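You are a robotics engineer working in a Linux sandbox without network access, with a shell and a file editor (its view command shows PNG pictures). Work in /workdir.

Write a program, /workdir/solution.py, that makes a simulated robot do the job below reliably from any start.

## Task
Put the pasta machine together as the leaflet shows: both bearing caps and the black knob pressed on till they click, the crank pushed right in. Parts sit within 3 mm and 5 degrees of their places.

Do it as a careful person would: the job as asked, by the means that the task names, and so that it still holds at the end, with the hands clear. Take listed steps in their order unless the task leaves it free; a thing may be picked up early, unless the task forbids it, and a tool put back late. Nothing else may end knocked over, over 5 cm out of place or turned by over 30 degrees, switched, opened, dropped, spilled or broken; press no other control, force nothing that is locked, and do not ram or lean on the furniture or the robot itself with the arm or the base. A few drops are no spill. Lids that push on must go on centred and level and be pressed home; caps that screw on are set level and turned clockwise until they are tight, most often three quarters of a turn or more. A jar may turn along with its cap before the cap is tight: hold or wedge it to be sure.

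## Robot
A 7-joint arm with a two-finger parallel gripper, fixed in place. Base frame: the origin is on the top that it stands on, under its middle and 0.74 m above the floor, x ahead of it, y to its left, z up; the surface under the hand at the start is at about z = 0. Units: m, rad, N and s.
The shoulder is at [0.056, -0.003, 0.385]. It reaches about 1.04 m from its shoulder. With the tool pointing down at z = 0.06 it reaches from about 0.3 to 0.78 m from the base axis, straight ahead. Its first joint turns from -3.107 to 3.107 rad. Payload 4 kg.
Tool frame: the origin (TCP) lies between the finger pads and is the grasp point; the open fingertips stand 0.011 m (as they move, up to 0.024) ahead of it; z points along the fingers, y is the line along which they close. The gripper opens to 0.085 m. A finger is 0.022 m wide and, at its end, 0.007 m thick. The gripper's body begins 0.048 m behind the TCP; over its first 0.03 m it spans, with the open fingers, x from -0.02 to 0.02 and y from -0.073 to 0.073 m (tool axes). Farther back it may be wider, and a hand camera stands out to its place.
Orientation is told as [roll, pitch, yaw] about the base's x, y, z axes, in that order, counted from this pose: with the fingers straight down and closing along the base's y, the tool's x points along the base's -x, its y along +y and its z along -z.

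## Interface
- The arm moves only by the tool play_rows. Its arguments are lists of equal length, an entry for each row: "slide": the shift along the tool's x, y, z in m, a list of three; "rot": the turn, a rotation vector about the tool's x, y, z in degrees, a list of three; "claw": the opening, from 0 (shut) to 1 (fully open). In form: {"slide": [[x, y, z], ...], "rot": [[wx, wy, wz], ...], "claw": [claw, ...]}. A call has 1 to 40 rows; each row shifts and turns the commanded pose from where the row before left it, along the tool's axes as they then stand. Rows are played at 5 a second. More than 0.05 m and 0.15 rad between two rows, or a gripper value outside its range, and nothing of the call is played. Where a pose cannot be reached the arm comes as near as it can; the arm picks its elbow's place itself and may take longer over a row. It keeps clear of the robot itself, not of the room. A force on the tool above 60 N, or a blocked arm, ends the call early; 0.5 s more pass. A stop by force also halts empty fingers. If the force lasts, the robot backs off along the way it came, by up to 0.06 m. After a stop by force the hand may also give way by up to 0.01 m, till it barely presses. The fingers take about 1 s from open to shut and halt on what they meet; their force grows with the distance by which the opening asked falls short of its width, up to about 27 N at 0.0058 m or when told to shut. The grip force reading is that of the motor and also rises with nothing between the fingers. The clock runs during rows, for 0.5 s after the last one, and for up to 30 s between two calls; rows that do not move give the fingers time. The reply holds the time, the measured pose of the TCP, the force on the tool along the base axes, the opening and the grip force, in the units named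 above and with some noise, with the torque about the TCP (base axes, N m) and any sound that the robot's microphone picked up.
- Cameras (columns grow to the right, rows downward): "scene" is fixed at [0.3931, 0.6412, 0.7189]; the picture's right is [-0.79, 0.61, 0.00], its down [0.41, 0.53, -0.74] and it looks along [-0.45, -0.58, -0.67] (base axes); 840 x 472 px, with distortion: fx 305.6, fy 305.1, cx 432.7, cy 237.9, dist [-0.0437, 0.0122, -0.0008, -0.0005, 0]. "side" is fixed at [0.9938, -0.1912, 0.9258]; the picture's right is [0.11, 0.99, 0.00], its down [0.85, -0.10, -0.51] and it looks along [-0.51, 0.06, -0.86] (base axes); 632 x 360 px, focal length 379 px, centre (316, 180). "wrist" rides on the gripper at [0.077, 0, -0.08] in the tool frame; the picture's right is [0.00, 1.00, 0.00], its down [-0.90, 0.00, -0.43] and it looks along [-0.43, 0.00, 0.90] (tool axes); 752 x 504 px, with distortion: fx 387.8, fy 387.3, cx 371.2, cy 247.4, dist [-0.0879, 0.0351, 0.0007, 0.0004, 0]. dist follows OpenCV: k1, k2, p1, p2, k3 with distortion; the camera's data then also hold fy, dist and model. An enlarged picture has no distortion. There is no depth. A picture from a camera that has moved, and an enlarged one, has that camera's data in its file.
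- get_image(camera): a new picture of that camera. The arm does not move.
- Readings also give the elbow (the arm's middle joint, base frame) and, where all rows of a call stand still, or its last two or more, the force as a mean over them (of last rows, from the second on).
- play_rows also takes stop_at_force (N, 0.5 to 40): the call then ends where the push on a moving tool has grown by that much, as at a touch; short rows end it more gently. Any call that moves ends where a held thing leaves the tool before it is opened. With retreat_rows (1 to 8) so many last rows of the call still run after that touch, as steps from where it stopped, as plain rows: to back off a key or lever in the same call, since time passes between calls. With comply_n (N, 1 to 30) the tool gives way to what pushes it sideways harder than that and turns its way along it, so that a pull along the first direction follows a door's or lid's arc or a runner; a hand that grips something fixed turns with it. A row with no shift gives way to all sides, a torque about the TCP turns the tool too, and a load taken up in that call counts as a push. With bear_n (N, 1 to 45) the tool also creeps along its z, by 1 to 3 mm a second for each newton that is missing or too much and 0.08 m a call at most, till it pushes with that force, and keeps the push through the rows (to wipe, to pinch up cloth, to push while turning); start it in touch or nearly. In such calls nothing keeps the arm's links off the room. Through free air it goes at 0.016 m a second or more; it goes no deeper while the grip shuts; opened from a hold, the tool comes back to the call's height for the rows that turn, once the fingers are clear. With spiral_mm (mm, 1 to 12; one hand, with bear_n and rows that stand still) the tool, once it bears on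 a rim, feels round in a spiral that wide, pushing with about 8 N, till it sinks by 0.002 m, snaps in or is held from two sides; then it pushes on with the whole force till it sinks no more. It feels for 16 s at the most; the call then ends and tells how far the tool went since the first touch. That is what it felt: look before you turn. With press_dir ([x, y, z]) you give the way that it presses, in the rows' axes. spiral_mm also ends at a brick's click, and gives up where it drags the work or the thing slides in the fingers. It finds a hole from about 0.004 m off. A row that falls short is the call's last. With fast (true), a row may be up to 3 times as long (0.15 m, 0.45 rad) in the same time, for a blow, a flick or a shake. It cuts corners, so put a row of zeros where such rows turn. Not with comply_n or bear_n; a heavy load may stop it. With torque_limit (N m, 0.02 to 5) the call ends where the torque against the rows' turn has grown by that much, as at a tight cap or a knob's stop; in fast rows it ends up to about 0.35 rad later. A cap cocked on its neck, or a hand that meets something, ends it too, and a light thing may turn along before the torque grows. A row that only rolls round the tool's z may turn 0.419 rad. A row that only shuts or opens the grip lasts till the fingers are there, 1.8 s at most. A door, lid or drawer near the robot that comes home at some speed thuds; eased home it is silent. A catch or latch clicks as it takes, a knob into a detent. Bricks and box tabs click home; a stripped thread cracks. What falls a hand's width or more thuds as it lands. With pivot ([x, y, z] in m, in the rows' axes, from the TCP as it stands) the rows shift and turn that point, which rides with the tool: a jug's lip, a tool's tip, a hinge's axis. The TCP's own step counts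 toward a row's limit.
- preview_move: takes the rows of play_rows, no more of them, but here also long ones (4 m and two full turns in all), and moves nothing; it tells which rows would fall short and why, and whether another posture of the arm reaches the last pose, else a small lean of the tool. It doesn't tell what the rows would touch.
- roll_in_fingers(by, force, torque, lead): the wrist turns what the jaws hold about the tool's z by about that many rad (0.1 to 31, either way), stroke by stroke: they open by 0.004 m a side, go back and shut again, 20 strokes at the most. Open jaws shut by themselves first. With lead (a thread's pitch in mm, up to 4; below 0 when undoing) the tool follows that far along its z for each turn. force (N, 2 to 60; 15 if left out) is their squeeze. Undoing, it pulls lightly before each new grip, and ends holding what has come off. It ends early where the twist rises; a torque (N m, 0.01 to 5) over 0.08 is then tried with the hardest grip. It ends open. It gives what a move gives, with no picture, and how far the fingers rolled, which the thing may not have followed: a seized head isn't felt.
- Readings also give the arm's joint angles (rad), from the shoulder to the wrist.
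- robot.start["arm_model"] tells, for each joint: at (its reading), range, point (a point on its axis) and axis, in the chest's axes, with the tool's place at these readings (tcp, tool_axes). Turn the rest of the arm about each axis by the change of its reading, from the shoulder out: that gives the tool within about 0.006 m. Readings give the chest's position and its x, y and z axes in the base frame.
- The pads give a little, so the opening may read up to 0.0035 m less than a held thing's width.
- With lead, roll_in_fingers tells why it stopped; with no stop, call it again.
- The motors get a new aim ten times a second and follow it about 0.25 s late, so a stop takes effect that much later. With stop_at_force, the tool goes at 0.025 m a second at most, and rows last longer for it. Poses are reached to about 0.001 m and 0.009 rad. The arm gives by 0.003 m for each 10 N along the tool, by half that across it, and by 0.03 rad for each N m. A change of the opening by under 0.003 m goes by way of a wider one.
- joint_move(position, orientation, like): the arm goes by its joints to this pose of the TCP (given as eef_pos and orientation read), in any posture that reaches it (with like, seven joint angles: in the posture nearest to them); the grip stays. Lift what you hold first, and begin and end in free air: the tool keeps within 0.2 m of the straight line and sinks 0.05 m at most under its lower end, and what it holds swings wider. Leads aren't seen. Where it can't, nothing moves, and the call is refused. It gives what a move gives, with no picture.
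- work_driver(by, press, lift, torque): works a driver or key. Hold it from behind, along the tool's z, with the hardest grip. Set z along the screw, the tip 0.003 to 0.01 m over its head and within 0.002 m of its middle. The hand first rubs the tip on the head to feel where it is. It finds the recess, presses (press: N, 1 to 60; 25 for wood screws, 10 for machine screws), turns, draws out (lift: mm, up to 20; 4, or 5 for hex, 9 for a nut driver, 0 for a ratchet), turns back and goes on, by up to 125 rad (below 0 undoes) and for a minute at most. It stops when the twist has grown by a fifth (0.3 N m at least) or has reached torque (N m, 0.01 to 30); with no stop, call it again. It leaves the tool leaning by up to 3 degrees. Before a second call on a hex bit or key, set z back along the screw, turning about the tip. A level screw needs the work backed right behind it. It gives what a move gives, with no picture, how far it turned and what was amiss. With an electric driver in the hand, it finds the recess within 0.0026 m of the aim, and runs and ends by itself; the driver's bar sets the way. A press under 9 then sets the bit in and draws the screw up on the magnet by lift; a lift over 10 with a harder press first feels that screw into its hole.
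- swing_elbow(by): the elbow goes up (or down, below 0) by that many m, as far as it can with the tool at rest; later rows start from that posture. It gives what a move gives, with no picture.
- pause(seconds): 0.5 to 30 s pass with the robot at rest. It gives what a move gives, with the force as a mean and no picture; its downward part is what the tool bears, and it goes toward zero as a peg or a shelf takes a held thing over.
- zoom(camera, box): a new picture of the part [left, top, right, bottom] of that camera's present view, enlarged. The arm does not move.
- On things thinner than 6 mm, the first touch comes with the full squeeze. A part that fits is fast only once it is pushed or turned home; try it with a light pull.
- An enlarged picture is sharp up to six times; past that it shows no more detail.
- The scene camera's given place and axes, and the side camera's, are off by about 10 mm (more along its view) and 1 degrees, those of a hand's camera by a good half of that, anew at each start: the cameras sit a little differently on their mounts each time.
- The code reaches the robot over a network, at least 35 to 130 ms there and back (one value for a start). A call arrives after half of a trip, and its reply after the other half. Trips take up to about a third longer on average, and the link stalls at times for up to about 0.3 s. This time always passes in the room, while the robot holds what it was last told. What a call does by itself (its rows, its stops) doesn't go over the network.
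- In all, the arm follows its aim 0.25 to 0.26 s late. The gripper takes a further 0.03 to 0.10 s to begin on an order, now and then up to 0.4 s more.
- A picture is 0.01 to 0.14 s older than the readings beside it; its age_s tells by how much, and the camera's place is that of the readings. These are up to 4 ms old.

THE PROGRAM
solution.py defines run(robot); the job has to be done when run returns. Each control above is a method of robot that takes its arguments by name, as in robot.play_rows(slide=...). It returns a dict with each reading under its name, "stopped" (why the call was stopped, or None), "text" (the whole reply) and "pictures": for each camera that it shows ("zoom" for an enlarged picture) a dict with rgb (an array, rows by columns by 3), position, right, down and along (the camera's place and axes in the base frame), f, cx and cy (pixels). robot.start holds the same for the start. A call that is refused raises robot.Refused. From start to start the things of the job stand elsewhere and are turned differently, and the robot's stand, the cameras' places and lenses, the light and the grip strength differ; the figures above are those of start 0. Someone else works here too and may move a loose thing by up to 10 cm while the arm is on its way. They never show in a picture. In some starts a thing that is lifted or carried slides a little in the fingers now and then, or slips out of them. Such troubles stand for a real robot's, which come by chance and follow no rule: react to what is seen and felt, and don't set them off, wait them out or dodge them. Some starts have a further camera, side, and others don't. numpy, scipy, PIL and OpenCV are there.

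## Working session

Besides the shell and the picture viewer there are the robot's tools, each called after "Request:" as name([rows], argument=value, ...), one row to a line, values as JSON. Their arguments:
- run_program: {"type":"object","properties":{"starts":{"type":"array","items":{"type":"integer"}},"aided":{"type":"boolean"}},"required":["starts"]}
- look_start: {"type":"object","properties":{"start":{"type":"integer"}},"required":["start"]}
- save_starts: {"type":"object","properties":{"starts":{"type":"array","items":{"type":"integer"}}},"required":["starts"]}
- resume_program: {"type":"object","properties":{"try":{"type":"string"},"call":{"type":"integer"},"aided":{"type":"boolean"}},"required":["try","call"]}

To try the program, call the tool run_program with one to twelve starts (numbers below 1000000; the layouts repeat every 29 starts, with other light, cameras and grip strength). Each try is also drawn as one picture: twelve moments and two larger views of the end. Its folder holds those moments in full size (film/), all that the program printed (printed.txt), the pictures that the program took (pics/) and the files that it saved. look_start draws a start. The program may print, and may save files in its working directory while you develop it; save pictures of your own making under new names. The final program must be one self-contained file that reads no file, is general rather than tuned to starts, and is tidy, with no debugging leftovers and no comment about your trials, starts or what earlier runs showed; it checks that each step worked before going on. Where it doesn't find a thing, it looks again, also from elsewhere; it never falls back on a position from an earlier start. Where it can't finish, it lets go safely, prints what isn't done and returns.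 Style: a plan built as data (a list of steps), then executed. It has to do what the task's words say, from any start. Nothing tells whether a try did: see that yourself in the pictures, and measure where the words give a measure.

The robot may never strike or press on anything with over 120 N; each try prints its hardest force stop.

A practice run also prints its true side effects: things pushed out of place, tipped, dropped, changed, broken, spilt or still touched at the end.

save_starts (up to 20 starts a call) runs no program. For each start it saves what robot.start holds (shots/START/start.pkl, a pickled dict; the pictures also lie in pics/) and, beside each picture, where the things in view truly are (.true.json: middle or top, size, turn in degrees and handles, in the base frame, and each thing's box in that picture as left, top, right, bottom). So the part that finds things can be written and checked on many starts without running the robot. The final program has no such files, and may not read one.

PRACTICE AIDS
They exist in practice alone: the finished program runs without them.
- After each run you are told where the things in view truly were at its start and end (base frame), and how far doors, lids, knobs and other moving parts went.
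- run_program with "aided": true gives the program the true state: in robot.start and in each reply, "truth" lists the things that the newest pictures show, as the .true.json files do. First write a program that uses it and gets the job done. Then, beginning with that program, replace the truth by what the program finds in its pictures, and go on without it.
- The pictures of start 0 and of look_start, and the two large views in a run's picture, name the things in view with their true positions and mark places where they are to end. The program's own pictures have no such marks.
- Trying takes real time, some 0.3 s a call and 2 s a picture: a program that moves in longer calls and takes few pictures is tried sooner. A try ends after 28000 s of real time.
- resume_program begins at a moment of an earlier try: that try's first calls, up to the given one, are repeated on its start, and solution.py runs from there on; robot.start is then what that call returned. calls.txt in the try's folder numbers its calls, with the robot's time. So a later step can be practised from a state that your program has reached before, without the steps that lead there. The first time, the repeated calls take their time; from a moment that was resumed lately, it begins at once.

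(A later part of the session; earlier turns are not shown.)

```bash
cd /workdir && ls && wc -l src/*.py dev/*.py && cat build.sh && cat src/10_head.py src/20_shapes.py
```

```text
__pycache__
build.sh
dev
log.txt
pics
runs
shots
solution.py
src
src_v1
start0
state_0.pkl
tmp
    98 src/10_head.py
   225 src/20_shapes.py
   185 src/30_vision.py
   174 src/40_arm.py
   127 src/50_find.py
   140 src/55_hunt.py
    73 src/60_plan.py
   152 src/65_hand.py
   410 src/70_job.py
    57 dev/base.py
    37 dev/data.py
    73 dev/dbg.py
    17 dev/e1.py
    36 dev/e2.py
    32 dev/e3.py
    73 dev/fitshape.py
    82 dev/geo.py
     1 dev/o.py
     8 dev/r.py
    75 dev/shapes.py
    35 dev/t1.py
    25 dev/t2.py
    14 dev/x1.py
    21 dev/x2.py
  2170 total
#!/bin/bash
cd /workdir/src
cat [1-7]*.py > /workdir/solution.py
for f in "$@"; do cat /workdir/dev/$f.py >> /workdir/solution.py; done
python3 -m py_compile /workdir/solution.py
"""Puts the pasta machine together in the order of its leaflet.

Things are found by matching models of their edges to the hand camera's pictures.
Poses are 4 x 4 matrices in metres; the models' dimensions are written in millimetres.
"""
import contextlib
import functools
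import itertools
from dataclasses import dataclass

import cv2
import numpy as np
from numpy.linalg import inv, norm
from scipy.ndimage import convolve1d, gaussian_filter
from scipy.spatial import ConvexHull, cKDTree
from scipy.spatial.transform import Rotation

MM = 1e-3
X, Y, Z = 0, 1, 2
UP = np.array([0.0, 0.0, 1.0])


class Trouble(Exception):
    """Something did not go as planned."""


class Slip(Trouble):
    """A held part has left the fingers."""


# ---------------------------------------------------------------- poses

def pose(place=(0, 0, 0), axes=np.eye(3)):
    T = np.eye(4)
    T[:3, :3], T[:3, 3] = axes, place
    return T


def shift(x=0.0, y=0.0, z=0.0):
    return pose(np.array([x, y, z]) * MM)


def turn(axis, degrees):
    T, a, b = np.eye(4), (axis + 1) % 3, (axis + 2) % 3
    cos, sin = np.cos(np.radians(degrees)), np.sin(np.radians(degrees))
    T[a, a], T[a, b], T[b, a], T[b, b] = cos, -sin, sin, cos
    return T


def from_vector(v):
    """The pose with this shift and rotation vector, or a stack of such poses."""
    T = np.zeros((*v.shape[:-1], 4, 4))
    T[..., :3, :3], T[..., :3, 3], T[..., 3, 3] = Rotation.from_rotvec(v[..., 3:]).as_matrix(), v[..., :3], 1
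    return T


def to_vector(T):
    return np.r_[T[:3, 3], Rotation.from_matrix(T[:3, :3]).as_rotvec()]


def carry(T, points):
    return points @ T[:3, :3].T + T[:3, 3]


def apart(A, B):
    """Distance in mm and angle in degrees between two poses."""
    v = to_vector(inv(A) @ B)
    return norm(v[:3]) / MM, np.degrees(norm(v[3:]))


def between(A, B, share):
    v = to_vector(inv(A) @ B)
    return A @ from_vector(v * share)


def bearing(direction):
    return np.degrees(np.arctan2(direction[Y], direction[X]))


def flat(T):
    """The pose on the table that has the same place and heading."""
    return pose(T[:3, 3] * [1, 1, 0]) @ turn(Z, bearing(T[:3, X]))


def spread(x, y, z, roll, pitch, yaw):
    """Standard deviations of a pose, given in mm and degrees."""
    return np.r_[np.array([x, y, z]) * MM, np.radians([roll, pitch, yaw])]


def directions(count):
    """Unit vectors spread evenly over all directions."""
    z, around = 1 - (2 * np.arange(count) + 1) / count, np.arange(count) * np.pi * (3 - 5 ** 0.5)
    return np.c_[np.sqrt(1 - z * z)[:, None] * np.c_[np.cos(around), np.sin(around)], z]


def wrap(angle):
    return (angle + np.pi) % (2 * np.pi) - np.pi


# ---------------------------------------------------------------- shapes

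def box(x0, x1, y0, y1, z0, z1, rounding=0.0):
    corners = np.array(list(itertools.product((x0, x1), (y0, y1), (z0, z1))), float)
    if not rounding:
        return corners
    fan = np.array([c for c in itertools.product(range(5), repeat=3) if sum(c) == 4], float)
    fan /= norm(fan, axis=1)[:, None]
    side = np.sign(corners - corners.mean(0))
    return (corners[:, None] + rounding * side[:, None] * (fan - 1)).reshape(-1, 3)


def ring(axis, a, b, at, radius):
    t = np.linspace(0, 2 * np.pi, 24, endpoint=False)
    return np.insert(np.c_[a + radius * np.cos(t), b + radius * np.sin(t)], axis, at, axis=1)


def rod(axis, a, b, *profile):
    return np.vstack([ring(axis, a, b, at, radius) for at, radius in profile])


def both_ends(*solids):
    return [solid * [side, 1, 1] for solid in solids for side in (-1, 1)]


def both_sides(*solids):
    return [solid * [1, side, 1] for solid in solids for side in (-1, 1)]


def skin(solids, step=8.0):
    """Points over convex solids, for checking clearances."""
    points = []
    for solid in solids:
        corners = solid[::1 + len(solid) // 17]
        points += [np.linspace(a, b, int(norm(b - a) / step) + 2) for a, b in itertools.combinations(corners, 2)]
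    points = np.vstack([*solids, *points])
    return points[np.unique(np.round(points / (step / 2)), axis=0, return_index=True)[1]] * MM


class Shape:
    """Convex solids, and outlines drawn on their faces, with all their edges. `painted` solids show the colour."""

    def __init__(self, colour, solids, outlines=(), painted=None, creased=True):
        self.colour, self.solids = colour, solids
        self.paint = skin([solid - np.clip(0.5 * (solid - solid.mean(0)), -5, 5) for solid in painted or solids])
        self.planes, edges = [], []
        for index, points in enumerate(solids):
            hull = ConvexHull(points * MM)
            faces = hull.equations
            self.planes.append(faces[np.unique(faces.round(5), axis=0, return_index=True)[1]])
            for f, neighbours in enumerate(hull.neighbors):
                for corner, g in enumerate(neighbours):
                    if g > f and faces[f, :3] @ faces[g, :3] < 0.9999:
                        ends = hull.points[np.delete(hull.simplices[f], corner)]
                        edges.append((*ends, faces[f], faces[g], index))
        for points, normal in outlines:
            face = np.r_[normal, -points[0] @ normal * MM]
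            edges += [(a * MM, b * MM, face, face, -1) for a, b in zip(points, np.roll(points, 1, 0))]
        self.start, self.end, self.left, self.right, self.owner = map(np.array, zip(*edges))
        self.sharp = creased & (np.sum(self.left[:, :3] * self.right[:, :3], 1) < 0.8) | (self.owner < 0)
        self.skin = skin(solids)
        self.boxes = np.array([[points.min(0), points.max(0)] for points in solids]) * MM
        self.corners = box(*np.c_[self.boxes[:, 0].min(0), self.boxes[:, 1].max(0)].ravel())
        self.middle = self.corners.mean(0)
        self.hull = np.vstack(solids)[ConvexHull(np.vstack(solids)).vertices] * MM

    def sight(self, eye, points, owner=None):
        """What share of the way from the eye to each point is clear of the shape, all in the shape's own axes."""
        rays, clear = points - eye, np.ones(len(points))
        for index, (planes, limits) in enumerate(zip(self.planes, self.boxes)):
            with np.errstate(divide='ignore', invalid='ignore'):
                slab = (limits[:, None] - eye) / rays
                near = np.flatnonzero(slab.min(0).max(1) < np.minimum(slab.max(0).min(1), clear))
                if owner is not None:
                    near = near[owner[near] != index]
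                slope = rays[near] @ planes[:, :3].T
                cut = -(planes @ np.r_[eye, 1] + 1e-5) / slope
            enter = np.where(slope < 0, cut, 0).max(1)
            leave = np.where(slope >= 0, cut, np.inf).min(1)
            clear[near] = np.where(enter < np.minimum(leave, clear[near]), enter, clear[near])
        return clear

    def hides(self, eye, points, owner=None):
        return (1 - self.sight(eye, points, owner)) * norm(points - eye, axis=1) > 0.4 * MM

    def visible_edges(self, eye, step):
        """Points along the edges that the eye sees, their directions, and which are contours."""
        left, right = self.left @ np.r_[eye, 1] > 0, self.right @ np.r_[eye, 1] > 0
        seen = np.flatnonzero((left ^ right) | (left & right & self.sharp))
        lengths = norm(self.end[seen] - self.start[seen], axis=1)
        total = np.cumsum(lengths)
        at = np.arange(step / 2, total[-1], step)
        i = np.searchsorted(total, at)
        edge = seen[i]
        along = (self.end[edge] - self.start[edge]) / lengths[i, None]
        points = self.end[edge] - along * (total[i] - at)[:, None]
        free = ~self.hides(eye, points, self.owner[edge])
        return points[free], along[free], (left ^ right)[edge][free]

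    def distance(self, points, limit):
        """About how near the points come to the shape, up to `limit`."""
        points = points[np.all((points > self.corners[0] - limit) & (points < self.corners[-1] + limit), 1)]
        for planes, (low, high) in zip(self.planes, self.boxes):
            outside = np.maximum(low - points, points - high)
            to_box = norm(np.maximum(outside, 0), axis=1) + np.minimum(outside.max(1), 0)
            near = to_box < limit
            if near.any():
                limit = min(limit, np.maximum(to_box[near], (points[near] @ planes[:, :3].T + planes[:, 3]).max(1)).min())
        return limit


def frame_shape():
    """The origin is on the table between the cheeks; +x is the crank's side and -y the front."""
    red = [box(-142.7, -100.4, -21.8, 21.8, 50, 94.6, 4),
           *both_ends(box(76.3, 92, -35.8, 35.8, 10.1, 65.9), box(76.3, 92, -8.1, 8.1, 65.9, 114.7),
                      *both_sides(box(76.3, 92, 18.9, 35.8, 65.9, 114.7)), box(91.9, 100.9, -37.6, 37.6, 9.9, 114.7, 2.7))]
    steel = [box(-104.8, 104.8, -99.6, 59.6, 0, 10.1, 2.1), *both_sides(box(-59.6, 59.6, 29.1, 32.9, 9, 11.8, 1.3)),
             rod(Z, -125, 0, (94.6, 3.9), (105, 3.9), (106.6, 3.1)), rod(X, -13.5, 95, (100.9, 13), (124.3, 13), (125, 11.8)),
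             *both_ends(box(79.5, 98.8, -83.8, -35.8, 52.9, 65), rod(Z, 89, -72, (65, 3.9), (80.7, 3.9), (82.9, 2.8)))]
    label = np.array([[-44.9, -93, 10.1], [44.9, -93, 10.1], [44.9, -77.2, 10.1], [-44.9, -77.2, 10.1]])
    return Shape('red', red + steel, [(label, UP), (ring(X, -13.5, 95, 125, 5.2), np.eye(3)[X])], painted=red)


def tray_shape():
    def level(z, radius):
        corner = ring(Z, 0, 0, z, radius)[:7] + [68.3, 22.5, 0]
        return np.vstack([corner, corner[::-1] * [-1, 1, 1], corner * [-1, -1, 1], corner[::-1] * [1, -1, 1]])
    body = np.vstack([level(0, 2.4), level(0.9, 4.3), level(2.8, 5.3), level(18.7, 5.3), level(19.7, 4.7)])
    return Shape('green', [body], [(level(19.7, 2.9), UP)])


def scraper_shape():
    blade = np.vstack([box(-74, 74, -8, 8, 0, 10), box(-74, 74, -2.4, 2.4, 0, 16.4)])
    block = np.vstack([box(76.6, 90.8, -4.8, 4.8, 1.5, 23.9), box(76.6, 90.8, -3.4, 3.4, 0, 1.5)])
    return Shape('pale', [blade, box(-76.6, 76.6, -4.5, 4.5, 1.5, 13.8), *both_ends(block)])


def roller_shape():
    return Shape('pale', [rod(X, 0, 0, (-74.6, 12.5), (74.6, 12.5)),
                          *both_ends(rod(X, 0, 0, (74.6, 4.9), (88.9, 4.9), (90.8, 3.9)))])


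def cap_shape():
    leg = np.vstack([box(-7, 7, 8.8, 18.2, 2.9, 13.9), box(-7, 7, 10, 16.9, 0, 2.9)])
    return Shape('black', [box(-7.6, 7.6, -26.8, 26.8, 13.9, 29.9, 1.3), *both_sides(leg),
                           rod(Z, 0, 0, (29.9, 3.8), (39.8, 3.8), (41.9, 2.6))])


def hopper_shape():
    slope = ((17.9, 0), (26.9, 45.9))
    side = np.array([[x, y - wall, z] for x in (-69.1, 69.1) for y, z in slope for wall in (0, 2.7)])
    end = np.array([[x, y * s, z] for x in (69.1, 71.9) for y, z in slope for s in (-1, 1)])
    holes = [(hole, UP) for hole in both_ends(ring(Z, 84.1, 0, 23.7, 4.5))]
    return Shape('pale', [*both_sides(side), *both_ends(end, box(71.9, 95, -12, 12, 18.2, 23.7))], holes)


def lid_shape():
    return Shape('orange', [box(-72.8, 72.8, -27.7, 27.7, 7.2, 10.4), box(-67.5, 67.5, -20.6, 20.6, 0, 7.2),
                            rod(Z, 0, 0, (10.4, 7.7), (17.2, 7.7)),
                            rod(Z, 0, 0, (17.2, 7.7), (19.6, 10.9), (30.6, 10.9), (32, 10.2))])


def noodle_shape():
    holes = [(hole, UP) for hole in both_ends(ring(Z, 88.9, 0, 32.5, 4.6))]
    red = both_ends(box(66.5, 74.8, -23.7, 23.7, 0, 50.6, 2.8))
    steel = [box(-66.5, 66.5, -21.3, 21.3, 0, 35.8), *both_sides(box(-67, 67, 21.3, 24, 0, 44.5)),
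             *both_ends(box(74.8, 99.8, -10.9, 10.9, 25, 32.5))]
    return Shape('red', red + steel, holes, painted=both_ends(box(66.5, 74.8, -23.7, 23.7, 40, 50.6)))


def crank_shape():
    """The tip is at the origin, the shaft lies along +x and the arm along +y."""
    def bend(x, y, start):
        angles = np.linspace(start, start + 90, 5)
        return np.vstack([carry(pose((x, y, 0)) @ turn(Z, angle), ring(Y, 5.2, 0, 0, 4.9)) for angle in angles])
    steel = [rod(X, 0, 0, (0, 3.9), (0.9, 4.9), (54, 4.9)), rod(Y, 55.8, 0, (2, 4.9), (66, 4.9)),
             rod(X, 67.9, 0, (58, 4.9), (69, 4.9)), bend(50.6, 5.2, -90), bend(61, 62.7, 90)]
    handle = rod(X, 67.9, 0, (68.4, 7.8), (101.6, 11), (124.2, 9.1), (125.6, 7.8))
    return Shape('pale', [*steel, handle], painted=steel, creased=False)


def knob_shape():
    return Shape('black', [rod(Z, 0, 0, (0, 16), (18.4, 16), (19.6, 15.3))])


def roller_rest_shape():
    posts = both_sides(box(47, 63, 13.5, 19.5, 7.6, 13.3), box(47, 63, 40.5, 46.5, 7.6, 13.3))
    return Shape('wood', [box(-47, 47, -6, 6, 0, 7.6), *both_ends(box(47, 63, -55, 55, 0, 7.6), *posts)])


def leaflet_shape():
    """A card that leans back on a prop; the origin is the middle of its foot."""
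    def strip(x0, x1, low, high):
        return np.array([[x, 153 * up + back, 265 * up] for x in (x0, x1) for up in (low, high) for back in (0, 2)])
    prism = np.array([[x, y, z] for x in (-210, 210) for y, z in ((0, 0), (153, 265), (193, 0))])
    return Shape('pale', [prism], painted=[strip(-210, 210, 0, 0.04), *both_ends(strip(195, 210, 0, 1))])


def stand_shape():
    """The robot's own foot, plate and pole."""
    return Shape('black', [box(-96, 118, -134, 218, 66, 98), rod(Z, 0, 40, (0, 110), (66, 110)),
                           rod(Z, 60, 0, (98, 50), (440, 50)), rod(Z, -56, 178, (98, 32), (1200, 32))])


def finger_reach(gap):
    """How far the fingertips stand ahead of the TCP at this opening; both in mm."""
    return min(24.0, np.sqrt(57 ** 2 - (gap / 2 - 5) ** 2) - 32)


def hand_solids(gap):
    """The fingers with their linkage, the hand's body, its camera and the wrist, in tool axes."""
    def slab(half_width, *outline):
        return np.array([[x, y, z] for x in (-half_width, half_width) for y, z in outline])
    y, tip = gap / 2, finger_reach(gap)
    finger = slab(11, (y, tip), (y + 7, tip), (y + 13, tip - 30), (y + 13, tip - 38), (y, tip - 38))
    knuckle = slab(14, (y, tip - 38), (y + 15, tip - 34), (y + 32, tip - 48), (y + 32, tip - 57))
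    outer = slab(17, (y + 19, tip - 51), (y + 32, tip - 51), (69, tip - 97), (55, tip - 106))
    inner = slab(19.5, (y + 2, tip - 42), (y + 13, tip - 42), (19, -78), (7, -78))
    return [*both_sides(finger, knuckle, outer, inner), box(-30, 30, -40, 40, -110, -63),
            box(-60, -30, -21, 21, -122, -76), box(66, 100, -18, 18, -110, -74),
            box(40, 92, -46, 46, -172, -140), rod(Z, 0, 0, (-350, 47), (-110, 45))]
```

```bash
cd /workdir && cat src/30_vision.py
```

```text
# ---------------------------------------------------------------- matching shapes to pictures

CAMERA_AT, CAMERA_TILT = np.array([77, 0, -80]) * MM, 25.4
BORDER = 20

# How far a pose may be off: in the axes of the table, of the hand, and of a part's seat.
STANDING_STILL, ON_TABLE = spread(1, 1, 0.05, 0.01, 0.01, 0.4), spread(6, 6, 0.2, 0.1, 0.1, 4)
HELD_STILL, IN_HAND = spread(0.5, 0.5, 0.3, 0.4, 0.3, 0.4), spread(5, 0.7, 5, 1.5, 8, 1.5)
SITTING, ASKEW = spread(1, 1, 1, 1, 1, 1), spread(4, 4, 6, 4, 4, 4)


class Picture:
    """A picture of the hand's camera, freed of distortion. `mount` corrects the camera's stated pose."""

    def __init__(self, data, tool, gap, mount):
        u, _, v = np.linalg.svd(np.array([data['right'], data['down'], data['along']]).T)
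        self.stated = pose(carry(tool, CAMERA_AT), u @ v)
        self.pose = self.stated @ mount
        lens = np.array([[data['f'], 0, data['cx'] - 0.5], [0, data.get('fy', data['f']), data['cy'] - 0.5], [0, 0, 1]])
        self.lens = lens + BORDER * np.outer([1, 1, 0], [0, 0, 1])
        height, width, _ = np.shape(data['rgb'])
        self.size = np.array([width, height]) + 2 * BORDER
        x, y = cv2.initUndistortRectifyMap(lens, np.array(data.get('dist', [0.0] * 5)), None, self.lens, self.size, cv2.CV_32F)
        self.rgb = cv2.remap(np.asarray(data['rgb']), x, y, cv2.INTER_LANCZOS4, borderMode=cv2.BORDER_REPLICATE)
        self.tones = cv2.GaussianBlur(np.sqrt(self.rgb.astype(np.float32) * 255), (0, 0), 0.8)
        self.free = np.pad(np.uint8((x > 3) & (x < width - 4) & (y > 3) & (y < height - 4))[3:-3, 3:-3], 3)
        for solid in hand_solids(gap)[:8]:
            self.blank(carry(tool, solid * MM))

    @property
    def eye(self):
        return self.pose[:3, 3]

    @property
    def matrix(self):
        return self.lens @ inv(self.pose)[:3]

    def project(self, points):
        q = carry(self.matrix, points)
        return np.clip(q[..., :2] / np.maximum(q[..., 2:], MM), -5000, 5000)

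    def blank(self, corners):
        """Leaves out the part of the picture that a convex solid covers."""
        outline = cv2.convexHull(self.project(corners).astype(np.int32))
        cv2.fillConvexPoly(self.free, outline, 0)
        cv2.polylines(self.free, [outline], True, 0, 13)

    def cover(self, shape, T):
        """The pixels that a shape at this pose covers."""
        mask = np.zeros_like(self.free)
        for solid in shape.solids:
            corners = carry(T, solid * MM)
            if ((corners - self.eye) @ self.pose[:3, 2]).min() > 0.02:
                cv2.fillConvexPoly(mask, cv2.convexHull(np.rint(self.project(corners)).astype(np.int32)), 1)
        return mask

    def depth(self, things):
        """For each pixel, how far ahead of the camera the table or one of the things is; and where it is a thing."""
        u, v = np.meshgrid(*(np.arange(1.5, size, 4) for size in self.size))
        rays = np.c_[u.ravel(), v.ravel(), np.ones(u.size)] @ inv(self.matrix[:, :3]).T
        table = self.eye[Z] / np.maximum(-rays[:, Z], self.eye[Z])
        nearest = np.min([shape.sight(carry(inv(T), self.eye), carry(inv(T), self.eye + rays)) for shape, T in things], 0)
        table, nearest = (cv2.resize(np.float32(a).reshape(u.shape), self.size, interpolation=cv2.INTER_NEAREST)
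                          for a in (table, nearest))
        return np.minimum(table, nearest), nearest < table

    def lookup(self, image, pixels, *layer):
        u = np.clip(np.rint(pixels).astype(int), 0, self.size - 1)
        return image[(*layer, u[..., 1], u[..., 0])]

    def edges_across(self, pixels, normals, reach):
        """Clearness and exact offset of the edges met at each half pixel along the normals."""
        steps = np.arange(-reach - 1, reach + 1.01, 0.5)
        profile = 0
        for side in (-2, -1, 0, 1, 2):
            line = pixels + side * normals[:, ::-1] * [-1, 1]
            at = (line[:, None] + steps[:, None] * normals[:, None]).astype(np.float32)
            profile = profile + cv2.remap(self.tones, at, None, cv2.INTER_LINEAR, borderMode=cv2.BORDER_REPLICATE) / 5
        slope = norm(profile[:, 2:] - profile[:, :-2], axis=2)
        before, here, after = slope[:, :-2], slope[:, 1:-1], slope[:, 2:]
        strength = np.where((here >= before) & (here > after), here, 0) ** 2
        beside = 0.25 * (before - after) / np.minimum(before - 2 * here + after, -1e-6)
        return strength / (strength + 6 ** 2), steps[2:-2] + np.clip(beside, -0.25, 0.25)


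def outline_in(picture, shape, T, others, step):
    """The shape's edge points that are in plain view, in base axes."""
    points, along, contour = shape.visible_edges(carry(inv(T), picture.eye), step)
    points, along = carry(T, points), along @ T[:3, :3].T
    seen = picture.lookup(picture.free, picture.project(points)) > 0
    for other, where in others:
        back = inv(where)
        seen[seen] = ~other.hides(carry(back, picture.eye), carry(back, points[seen]))
    if seen.sum() < 10:
        raise Trouble('it is out of sight')
    return points[seen], along[seen], contour[seen]


class Match:
    """The edges that a picture shows within `reach` pixels of where a shape's edges should be."""

    def __init__(self, picture, shape, T, others, reach):
        scale = picture.lens[0, 0] / norm(picture.eye - carry(T, shape.middle))
        self.points, along, contour = outline_in(picture, shape, T, others, 5 / scale)
        self.worth = np.where(contour, 1, 0.4)
        pixels = picture.project(self.points)
        gradient = np.stack([picture.project(self.points + 1e-5 * axis) - pixels for axis in np.eye(3)], 2) / 1e-5
        tangent = np.einsum('nij,nj->ni', gradient, along)
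        normal = tangent[:, ::-1] * [-1, 1] / (norm(tangent, axis=1)[:, None] + 1e-9)
        self.pull = np.einsum('ni,nij->nj', normal, gradient)
        self.clear, self.offsets = picture.edges_across(pixels, normal, reach)
        self.hit = ((self.clear > 0.2) & (np.abs(self.offsets) < max(1.2, 0.5 * MM * scale))).any(1)
        self.support = np.average(self.hit, weights=self.worth)

    def backing(self, axes):
        """The support by the edges that fix a shift along x, or along y, whichever is less."""
        weights = self.worth[:, None] * (self.pull @ axes[:3, :2]) ** 2
        return (self.hit @ weights / weights.sum(0)).min()

    def rows(self, axes):
        """How far each edge point moves in the picture as the shape shifts along and turns about these axes."""
        return np.c_[self.pull @ axes[:3, :3], np.cross(self.points - axes[:3, 3], self.pull) @ axes[:3, :3]]


def align(matches, rows, doubt, state, trials, blurs):
    """The step that best lays the edge points on edges, reached from each of the trial steps."""
    clear, offsets, worth = (np.concatenate([getattr(m, key) for m in matches]) for key in ('clear', 'offsets', 'worth'))
    point, middle = np.arange(len(rows)), clear.shape[1] // 2
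    for blur in blurs:
        kernel = np.exp(-0.5 * (np.arange(-6 * int(blur + 1), 6 * int(blur + 1) + 1) / (2 * blur)) ** 2)
        mass, moment = (convolve1d(a, kernel, axis=1, mode='constant') for a in (clear, clear * offsets))
        for _ in range(5):
            at = np.clip(np.rint(2 * trials @ rows.T).astype(int) + middle, 0, 2 * middle)
            found = mass[point, at] + 1e-9
            weight = worth * found / (found + 0.3) / (1 + blur) ** 2
            normal = (rows.T * weight[:, None]) @ rows + np.diag(doubt ** -2.0)
            pull = (weight * moment[point, at] / found) @ rows - state / doubt ** 2
            trials = np.linalg.solve(normal, pull[..., None])[..., 0]
    fitness = np.log(found + 0.3) @ worth - 2 * np.sum(((state + trials) / doubt) ** 2, 1)
    return trials[np.argmax(fitness)]


def refine(pictures, shape, T, others, axes, doubt, wide=True):
    """Moves the pose, within `doubt` about the given axes, till the edges match. Gives pose and support."""
    random, change = np.random.default_rng(0), np.eye(4)
    rounds = [(40, 80, 1.0, (4, 2.5, 1.5)), (14, 30, 0.3, (2.5, 1.5, 1))] if wide else []
    for reach, count, share, blurs in rounds + [(6, 1, 0, (1.5, 1)), (4, 1, 0, (1, 0.7))]:
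        matches = [Match(picture, shape, axes @ change @ inv(axes) @ T, others, reach) for picture in pictures]
        trials = random.normal(size=(count, 6)) * doubt * share
        trials[0] = 0
        rows = np.vstack([match.rows(axes) for match in matches])
        change = from_vector(align(matches, rows, doubt, to_vector(change), trials, blurs)) @ change
    return axes @ change @ inv(axes) @ T, np.mean([match.support for match in matches])


def confirm(pictures, shape, T, others, axes, little, much):
    """The pose refined within `little` doubt, unless one within `much` fits better: the farther off, the more so."""
    near, near_support = refine(pictures, shape, T, others, axes, little, wide=False)
    far, far_support = refine(pictures, shape, T, others, axes, much)
    distance, angle = apart(near @ inv(T) @ axes, far @ inv(T) @ axes)
    note('confirm', near_support, to_vector(inv(axes) @ near @ inv(T) @ axes), far_support, to_vector(inv(axes) @ far @ inv(T) @ axes))
    if 1.05 - far_support < 0.9 * np.exp(-(distance + 0.7 * angle) / 16) * (1.05 - near_support):
        return far, far_support
    return near, near_support


def calibrate(pictures, shape, T, others, mount):
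    """Finds the pose of a shape on the table and the hand camera's true mount from several views."""
    poses = [refine([picture], shape, T, others, T, spread(7, 7, 7, 0.7, 0.7, 1.2))[0] for picture in pictures]
    doubt = np.r_[spread(20, 20, 0.1, 0.01, 0.01, 5), spread(5, 5, 8, 0.6, 0.6, 0.6)]
    for _ in range(4):
        matches = [Match(picture, shape, own, others, 5) for picture, own in zip(pictures, poses)]
        rows = np.vstack([np.c_[match.rows(T), -match.rows(picture.pose)] for picture, match in zip(pictures, matches)])
        state = np.r_[T[2, 3] * UP, np.cross(UP, -T[2, :3]), to_vector(mount)]
        if poses[0] is T:
            step = align(matches, rows, doubt, state, np.zeros((1, 12)), (1.5, 1, 0.7))
        else:
            offsets = np.concatenate([match.rows(T) @ to_vector(inv(T) @ own) for match, own in zip(matches, poses)])
            step = np.linalg.solve(rows.T @ rows + np.diag(doubt ** -2.0), rows.T @ offsets - state / doubt ** 2)
        T, mount = T @ from_vector(step[:6]), mount @ from_vector(step[6:])
        poses = [T] * len(pictures)
        for picture in pictures:
            picture.pose = picture.stated @ mount
    return T, mount, min(match.support for match in matches)
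```

```bash
cd /workdir && cat src/40_arm.py src/50_find.py
```

```text
# ---------------------------------------------------------------- the arm

SHOULDER = np.array([0.06, 0.0, 0.385])
UPPER_ARM, FOREARM, WRIST_TO_TCP = 0.4208, 0.3143, 0.3095
WRIST_RANGE = (0.256, 0.722)
JOINT_RANGE = np.array([[-2.6, 2.6], [-0.25, 2], [-3, 3], [0.1, 2.5], [-2.3, 2.3], [-1.95, 1.95], [-2.92, 2.92]])
STRAIGHT_WRIST = 0.25
TOOL_DOWN = turn(X, 180)


def wrist_of(T):
    return T[:3, 3] - WRIST_TO_TCP * T[:3, 2]


def joints_for(T, near=np.zeros(7)):
    """The joint angles that reach a tool pose with the elbow straight up, and the wrist twisted least from `near`."""
    x, y, z = wrist_of(T) - SHOULDER
    span = np.clip(norm([x, y, z]), 0.2, UPPER_ARM + FOREARM - 1e-4)
    elbow = np.arccos((span ** 2 - UPPER_ARM ** 2 - FOREARM ** 2) / (2 * UPPER_ARM * FOREARM))
    lean = np.arctan2(np.hypot(x, y), z) - np.arctan2(FOREARM * np.sin(elbow), UPPER_ARM + FOREARM * np.cos(elbow))
    heading = np.arctan2(y, x)
    W = (turn(Z, np.degrees(heading)) @ turn(Y, np.degrees(lean + elbow)))[:3, :3].T @ T[:3, :3]
    twist, bend, roll = np.arctan2(-W[1, 2], W[0, 2]), np.arccos(np.clip(W[2, 2], -1, 1)), np.arctan2(W[2, 1], W[2, 0])
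    if abs(wrap(twist - near[4])) > np.pi / 2:
        twist, bend, roll = twist + np.pi, -bend, roll + np.pi
    return np.array([heading, lean, 0, elbow, near[4] + wrap(twist - near[4]), bend, near[6] + wrap(roll - near[6])])


def tool_at(joints):
    heading, lean, swivel, elbow, twist, bend, roll = np.degrees(joints)
    return (pose(SHOULDER) @ turn(Z, heading) @ turn(Y, lean) @ turn(Z, -swivel) @ pose(UP * UPPER_ARM) @ turn(Y, elbow)
            @ pose(UP * FOREARM) @ turn(Z, -twist) @ turn(Y, bend) @ turn(Z, 180 - roll) @ pose(UP * WRIST_TO_TCP))


def postures(path, near=np.zeros(7)):
    """The joint angles at each pose of a path that the arm follows without a break."""
    found = []
    for T in path:
        joints = joints_for(T, near)
        if abs(joints[5]) < 0.1:
            joints[4], joints[6] = near[4], near[6] + wrap(joints[4] + joints[6] - near[4] - near[6])
        near = joints
        found.append(joints)
    return np.array(found)


def reachable(*path, leeway=0.0):
    """Whether the arm can take the first of these poses and go on through the others."""
    spans = [norm(wrist_of(T) - SHOULDER) for T in path]
    if min(spans) < WRIST_RANGE[0] - leeway / 10 or max(spans) > WRIST_RANGE[1] + leeway / 10:
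        return False
    joints = postures(path)
    twist, bend, roll = joints[:, 4:].T
    return (np.all((JOINT_RANGE[:, 0] - leeway <= joints) & (joints <= JOINT_RANGE[:, 1] + leeway))
            and np.all((np.abs(bend) > STRAIGHT_WRIST) | (np.abs(twist + roll) < JOINT_RANGE[6, 1] + leeway)))


def within_reach(T):
    """Whether the arm can come down to this pose from above."""
    return reachable(*(raised(T, T[Z, 3] + above) for above in (0.2, 0.15, 0.1, 0.06, 0.03)), T)


def strain(T):
    """How awkward the wrist's posture is."""
    twist, bend, roll = joints_for(T)[4:]
    return abs(roll) / 3 + max(0, abs(twist) - 1) + 0.8 * np.clip((STRAIGHT_WRIST + 0.1 - bend) / 0.2, 0, 1)


def raised(T, height):
    """The pose lifted to at least this height, and drawn in or pushed out to stay within reach."""
    T = pose(UP * max(0.0, height - T[2, 3])) @ T
    x, y, z = wrist_of(T) - SHOULDER
    near, far = np.sqrt(np.maximum(np.square(WRIST_RANGE) - z * z, 0.04))
    return pose(np.array([x, y, 0]) * (np.clip(np.hypot(x, y), near + 1e-4, far - 1e-4) / np.hypot(x, y) - 1)) @ T


def straight(A, B, step=20.0, angle=6.0):
    """Poses from A to B along a line, at most `step` mm and `angle` degrees apart."""
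    distance, turned = apart(A, B)
    count = int(np.ceil(max(distance / step, turned / angle, 1e-6)))
    return [between(A, B, (i + 1) / count) for i in range(count)]


def swung(start, end):
    """The tool's poses as the joints turn evenly from one posture to another."""
    count = int(np.abs(end - start) @ [25, 25, 10, 20, 12, 12, 8]) + 2
    return [tool_at(joints) for joints in np.linspace(start, end, count)]


class Arm:
    """Moves the tool and keeps track of the pose that was last commanded."""

    def __init__(self, robot):
        self.robot, self.clicked = robot, False
        self.read(robot.start)
        self.aim = self.tool
        self.claw = 1.0

    def read(self, reply):
        self.reply = reply
        self.tool = pose(reply['eef_pos'], Rotation.from_euler('xyz', reply['orientation']).as_matrix()) @ turn(Y, 180)
        self.joints, self.gap = np.array(reply['joint angles']), reply['finger_gap'] / MM
        self.listen(reply)

    def listen(self, reply):
        self.clicked |= any('heard' in line and 'snap' in line for line in reply['text'].splitlines())

    def call(self, control, goal, **arguments):
        """Tells whether the arm was stopped on its way to the goal."""
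        try:
            self.read(getattr(self.robot, control)(**arguments))
        except self.robot.Refused as refusal:
            raise Trouble(f'the robot refused: {refusal}') from None
        stopped = self.reply['stopped']
        self.aim = self.tool if stopped else goal
        if stopped and 'left the tool' in stopped:
            raise Slip('it slipped out of the fingers')
        return bool(stopped)

    def play(self, path, **options):
        """Follows the poses. Tells whether the arm was stopped on the way."""
        poses = []
        for T in path:
            poses += straight(poses[-1] if poses else self.aim, T, 45, 8)
        for first in range(0, len(poses), 40):
            part = poses[first:first + 40]
            steps = np.array([to_vector(inv(a) @ b) for a, b in zip([self.aim, *part], part)])
            if self.call('play_rows', part[-1], slide=steps[:, :3].tolist(), rot=np.degrees(steps[:, 3:]).tolist(),
                         claw=[self.claw] * len(part), **options):
                return True
        return False

    def check_arrival(self):
        if self.reply['stopped']:
            raise Trouble('the arm was ' + self.reply['stopped'].split(';')[0])
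        if apart(self.tool, self.aim)[0] > 12:
            self.aim = self.tool
            raise Trouble('the arm fell short')

    def go(self, path):
        if path:
            self.play(path)
            self.check_arrival()

    def feel(self, goal, pace, force):
        """Goes straight to the goal, `pace` mm a row. Tells whether a touch stopped it."""
        return self.play(straight(self.aim, goal, pace, 1), stop_at_force=force)

    def settle(self, T, tolerance=0.5, tries=4):
        """Goes to a pose close by and nudges the tool till it is there."""
        self.go(straight(self.aim, T, 8, 3))
        for _ in range(tries):
            distance, angle = apart(self.tool, T)
            if distance < tolerance and angle < 0.6 * tolerance:
                break
            self.aim = between(self.aim, self.tool, 0.7)
            self.go([T])

    def swing(self, posture):
        """Turns the joints evenly to a posture, in stages that each bend away little from a straight line."""
        stages = int(np.abs(posture - self.joints) @ [0.7, 0.5, 0.5, 0.5, 0.8, 0.8, 0]) + 1
        for joints in np.linspace(self.joints, posture, stages + 1)[1:]:
            T = tool_at(joints)
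            angles = Rotation.from_matrix((T @ turn(Y, 180))[:3, :3]).as_euler('xyz')
            self.call('joint_move', T, position=T[:3, 3].tolist(), orientation=angles.tolist(), like=joints.tolist())
            self.check_arrival()

    def fingers(self, gap):
        claw = float(np.clip(gap / 85, 0, 1))
        if claw != self.claw:
            self.claw = claw
            self.play([self.aim])



# ---------------------------------------------------------------- finding things on the table

CELL, MARGIN = 4 * MM, 70
GRID_CORNER, GRID = np.array([-0.1, -0.8]), (275, 400)
ROUGHLY_ON_TABLE = spread(4, 4, 1, 0.2, 0.2, 3)


def chroma(picture):
    """Logarithms of red over green, of blue over green, and of green."""
    red, green, blue = np.moveaxis(np.log(cv2.GaussianBlur(picture.rgb.astype(np.float32), (0, 0), 0.7) + 4), 2, 0)
    return np.dstack([red - green, blue - green, green])


def table_tint(picture):
    """The colour of the table before the robot, against which all other colours are told."""
    places = np.array([carry(pose(SHOULDER * [1, 1, 0]) @ turn(Z, bearing), np.array([distance, 0, 0]))
                       for distance in np.linspace(0.15, 0.35, 12) for bearing in range(-40, 40, 2)])
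    pixels = picture.project(places)
    return np.median(picture.lookup(chroma(picture), pixels[picture.lookup(picture.free, pixels) > 0]), 0)[:2]


def colour_masks(picture, tint):
    """How surely each pixel has each of the parts' colours, from -1 to 1."""
    red, blue, light = np.moveaxis(chroma(picture) - np.float32([*tint, 0]), 2, 0)
    wood = (np.hypot(red, blue) < 0.07) & (picture.free > 0)
    light = light - np.median(light[wood] if wood.sum() > 2000 else light)
    grey = np.minimum(blue - red - 0.19, red + 0.38) / 0.06
    margins = {'pale': np.minimum(grey, (light + 0.55) / 0.15), 'black': np.minimum(grey, (-0.25 - light) / 0.15),
               'green': (-0.33 - red) / 0.08, 'red': np.minimum(red - 0.3, red + 2 * blue - 0.3) / 0.1,
               'orange': np.minimum(red - blue - 0.17, 0.6 - red - 2 * blue) / 0.06}
    return {colour: np.clip(margin, -1, 1) for colour, margin in margins.items()}


def paint_and_halo(shape, rest):
    """Points that show the colour of a thing lying this way, and points just beside it that do not."""
    paint, bulk = carry(rest, shape.paint), carry(rest, shape.skin)
    beside = bulk[:, None] + ring(Z, 0, 0, 0, 8)[::3] * MM
    beside = beside[cKDTree(bulk[:, :2]).query(beside[..., :2])[0] > 6 * MM]
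    beside = beside[cKDTree(paint).query(beside)[0] < 20 * MM]
    random = np.random.default_rng(0)
    return random.permutation(paint)[:120], random.permutation(beside)[:120]


class Survey:
    """Finds things in some pictures of the table, leaving out what is already accounted for."""

    def __init__(self, pictures, tint, known):
        self.pictures, self.known = pictures, []
        self.masks = {picture: colour_masks(picture, tint) for picture in pictures}
        self.open = {picture: picture.free.copy() for picture in pictures}
        self.layers = {}
        for shape, T in known:
            self.account_for(shape, T)

    def account_for(self, shape, T):
        self.known.append((shape, T))
        self.layers.clear()
        for picture in self.pictures:
            self.open[picture][picture.cover(shape, T) > 0] = 0

    def layer(self, colour, level):
        """For each cell at this level above the table, how surely the pictures show the colour there."""
        if (colour, level) not in self.layers:
            cells = np.c_[[0, CELL, 0, 0], [CELL, 0, 0, 0], [*GRID_CORNER, level * CELL, 1]]
            votes, voters = 0, 1e-3
            for picture in self.pictures:
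                seen, shown = (cv2.warpPerspective(image, picture.matrix @ cells, GRID[::-1], flags=cv2.WARP_INVERSE_MAP | way)
                               for image, way in ((self.open[picture], cv2.INTER_NEAREST),
                                                  (self.masks[picture][colour], cv2.INTER_LINEAR)))
                votes, voters = votes + seen * shown, voters + seen
            self.layers[colour, level] = np.pad(np.float32(votes / voters), MARGIN)
        return self.layers[colour, level]

    def guesses(self, shape, rest, span):
        """The few poses in which the thing would cover its colour best."""
        def mean(points, yaw):
            cells = np.rint(carry(turn(Z, yaw), points) / CELL).astype(int) + [MARGIN, MARGIN, 0]
            return sum(self.layer(shape.colour, level)[i:i + rows, j:j + columns] for i, j, level in cells) / len(cells)
        rows, columns = GRID
        paint, halo = paint_and_halo(shape, rest)
        yaws = np.arange(0, span, max(3, 0.7 / norm(np.ptp(paint[:, :2], axis=0))))
        scores = np.array([mean(paint, yaw) for yaw in yaws])
        scores = np.where(scores > 0.2, scores - [mean(halo, yaw) for yaw in yaws], 0)
        for _ in range(4):
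            k, i, j = np.unravel_index(scores.argmax(), scores.shape)
            if scores[k, i, j] > 0.4:
                yield pose([*(GRID_CORNER + CELL * np.array([i, j])), 0]) @ turn(Z, yaws[k]) @ rest
            scores[np.abs(wrap(np.radians(yaws - yaws[k]) * 360 / span)) < 0.5, max(i - 4, 0):i + 5, max(j - 4, 0):j + 5] = 0

    def showing(self, shape, T):
        """The pictures in which a good part of the thing is in view."""
        paint = carry(T, shape.paint)
        pictures = [p for p in self.pictures if p.lookup(self.open[p], p.project(paint)).mean() > 0.3]
        if not pictures:
            raise Trouble('it is out of sight')
        return pictures

    def likeness(self, shape, T):
        """How well the pictures show the thing's colour and its outline at this pose, each from 0 to 1."""
        colours, edges = [], []
        for picture in self.showing(shape, T):
            pixels = picture.project(carry(T, shape.paint))
            pixels = pixels[picture.lookup(self.open[picture], pixels) > 0]
            colours.append(picture.lookup(self.masks[picture][shape.colour], pixels) > -0.3)
            match = Match(picture, shape, T, self.known, 4)
            inside = cv2.erode(picture.cover(shape, T), np.ones((5, 5), np.uint8))
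            edges.append(match.hit[picture.lookup(inside, picture.project(match.points)) == 0])
        return np.concatenate(colours).mean(), np.concatenate(edges).mean()

    def find(self, shape, rests=(np.eye(4),), span=360):
        """Where the thing lies, in one of its ways of resting, or None."""
        best, found = 1.4, None
        for rank, rest in enumerate(rests):
            for T in self.guesses(shape, rest, span):
                with contextlib.suppress(Trouble):
                    pictures, middle = self.showing(shape, T), pose(carry(T, shape.middle))
                    T = refine(pictures, shape, T, self.known, middle, ROUGHLY_ON_TABLE)[0]
                    colour, outline = self.likeness(shape, T)
                    merit = colour + outline - 0.15 / len(pictures) - 0.05 * rank
                    if merit > best and min(colour, outline) > 0.5:
                        best, found = merit, flat(T @ inv(rest)) @ rest
        note('find', shape.colour, best, found)
        if found is not None:
            self.account_for(shape, found)
        return found
```

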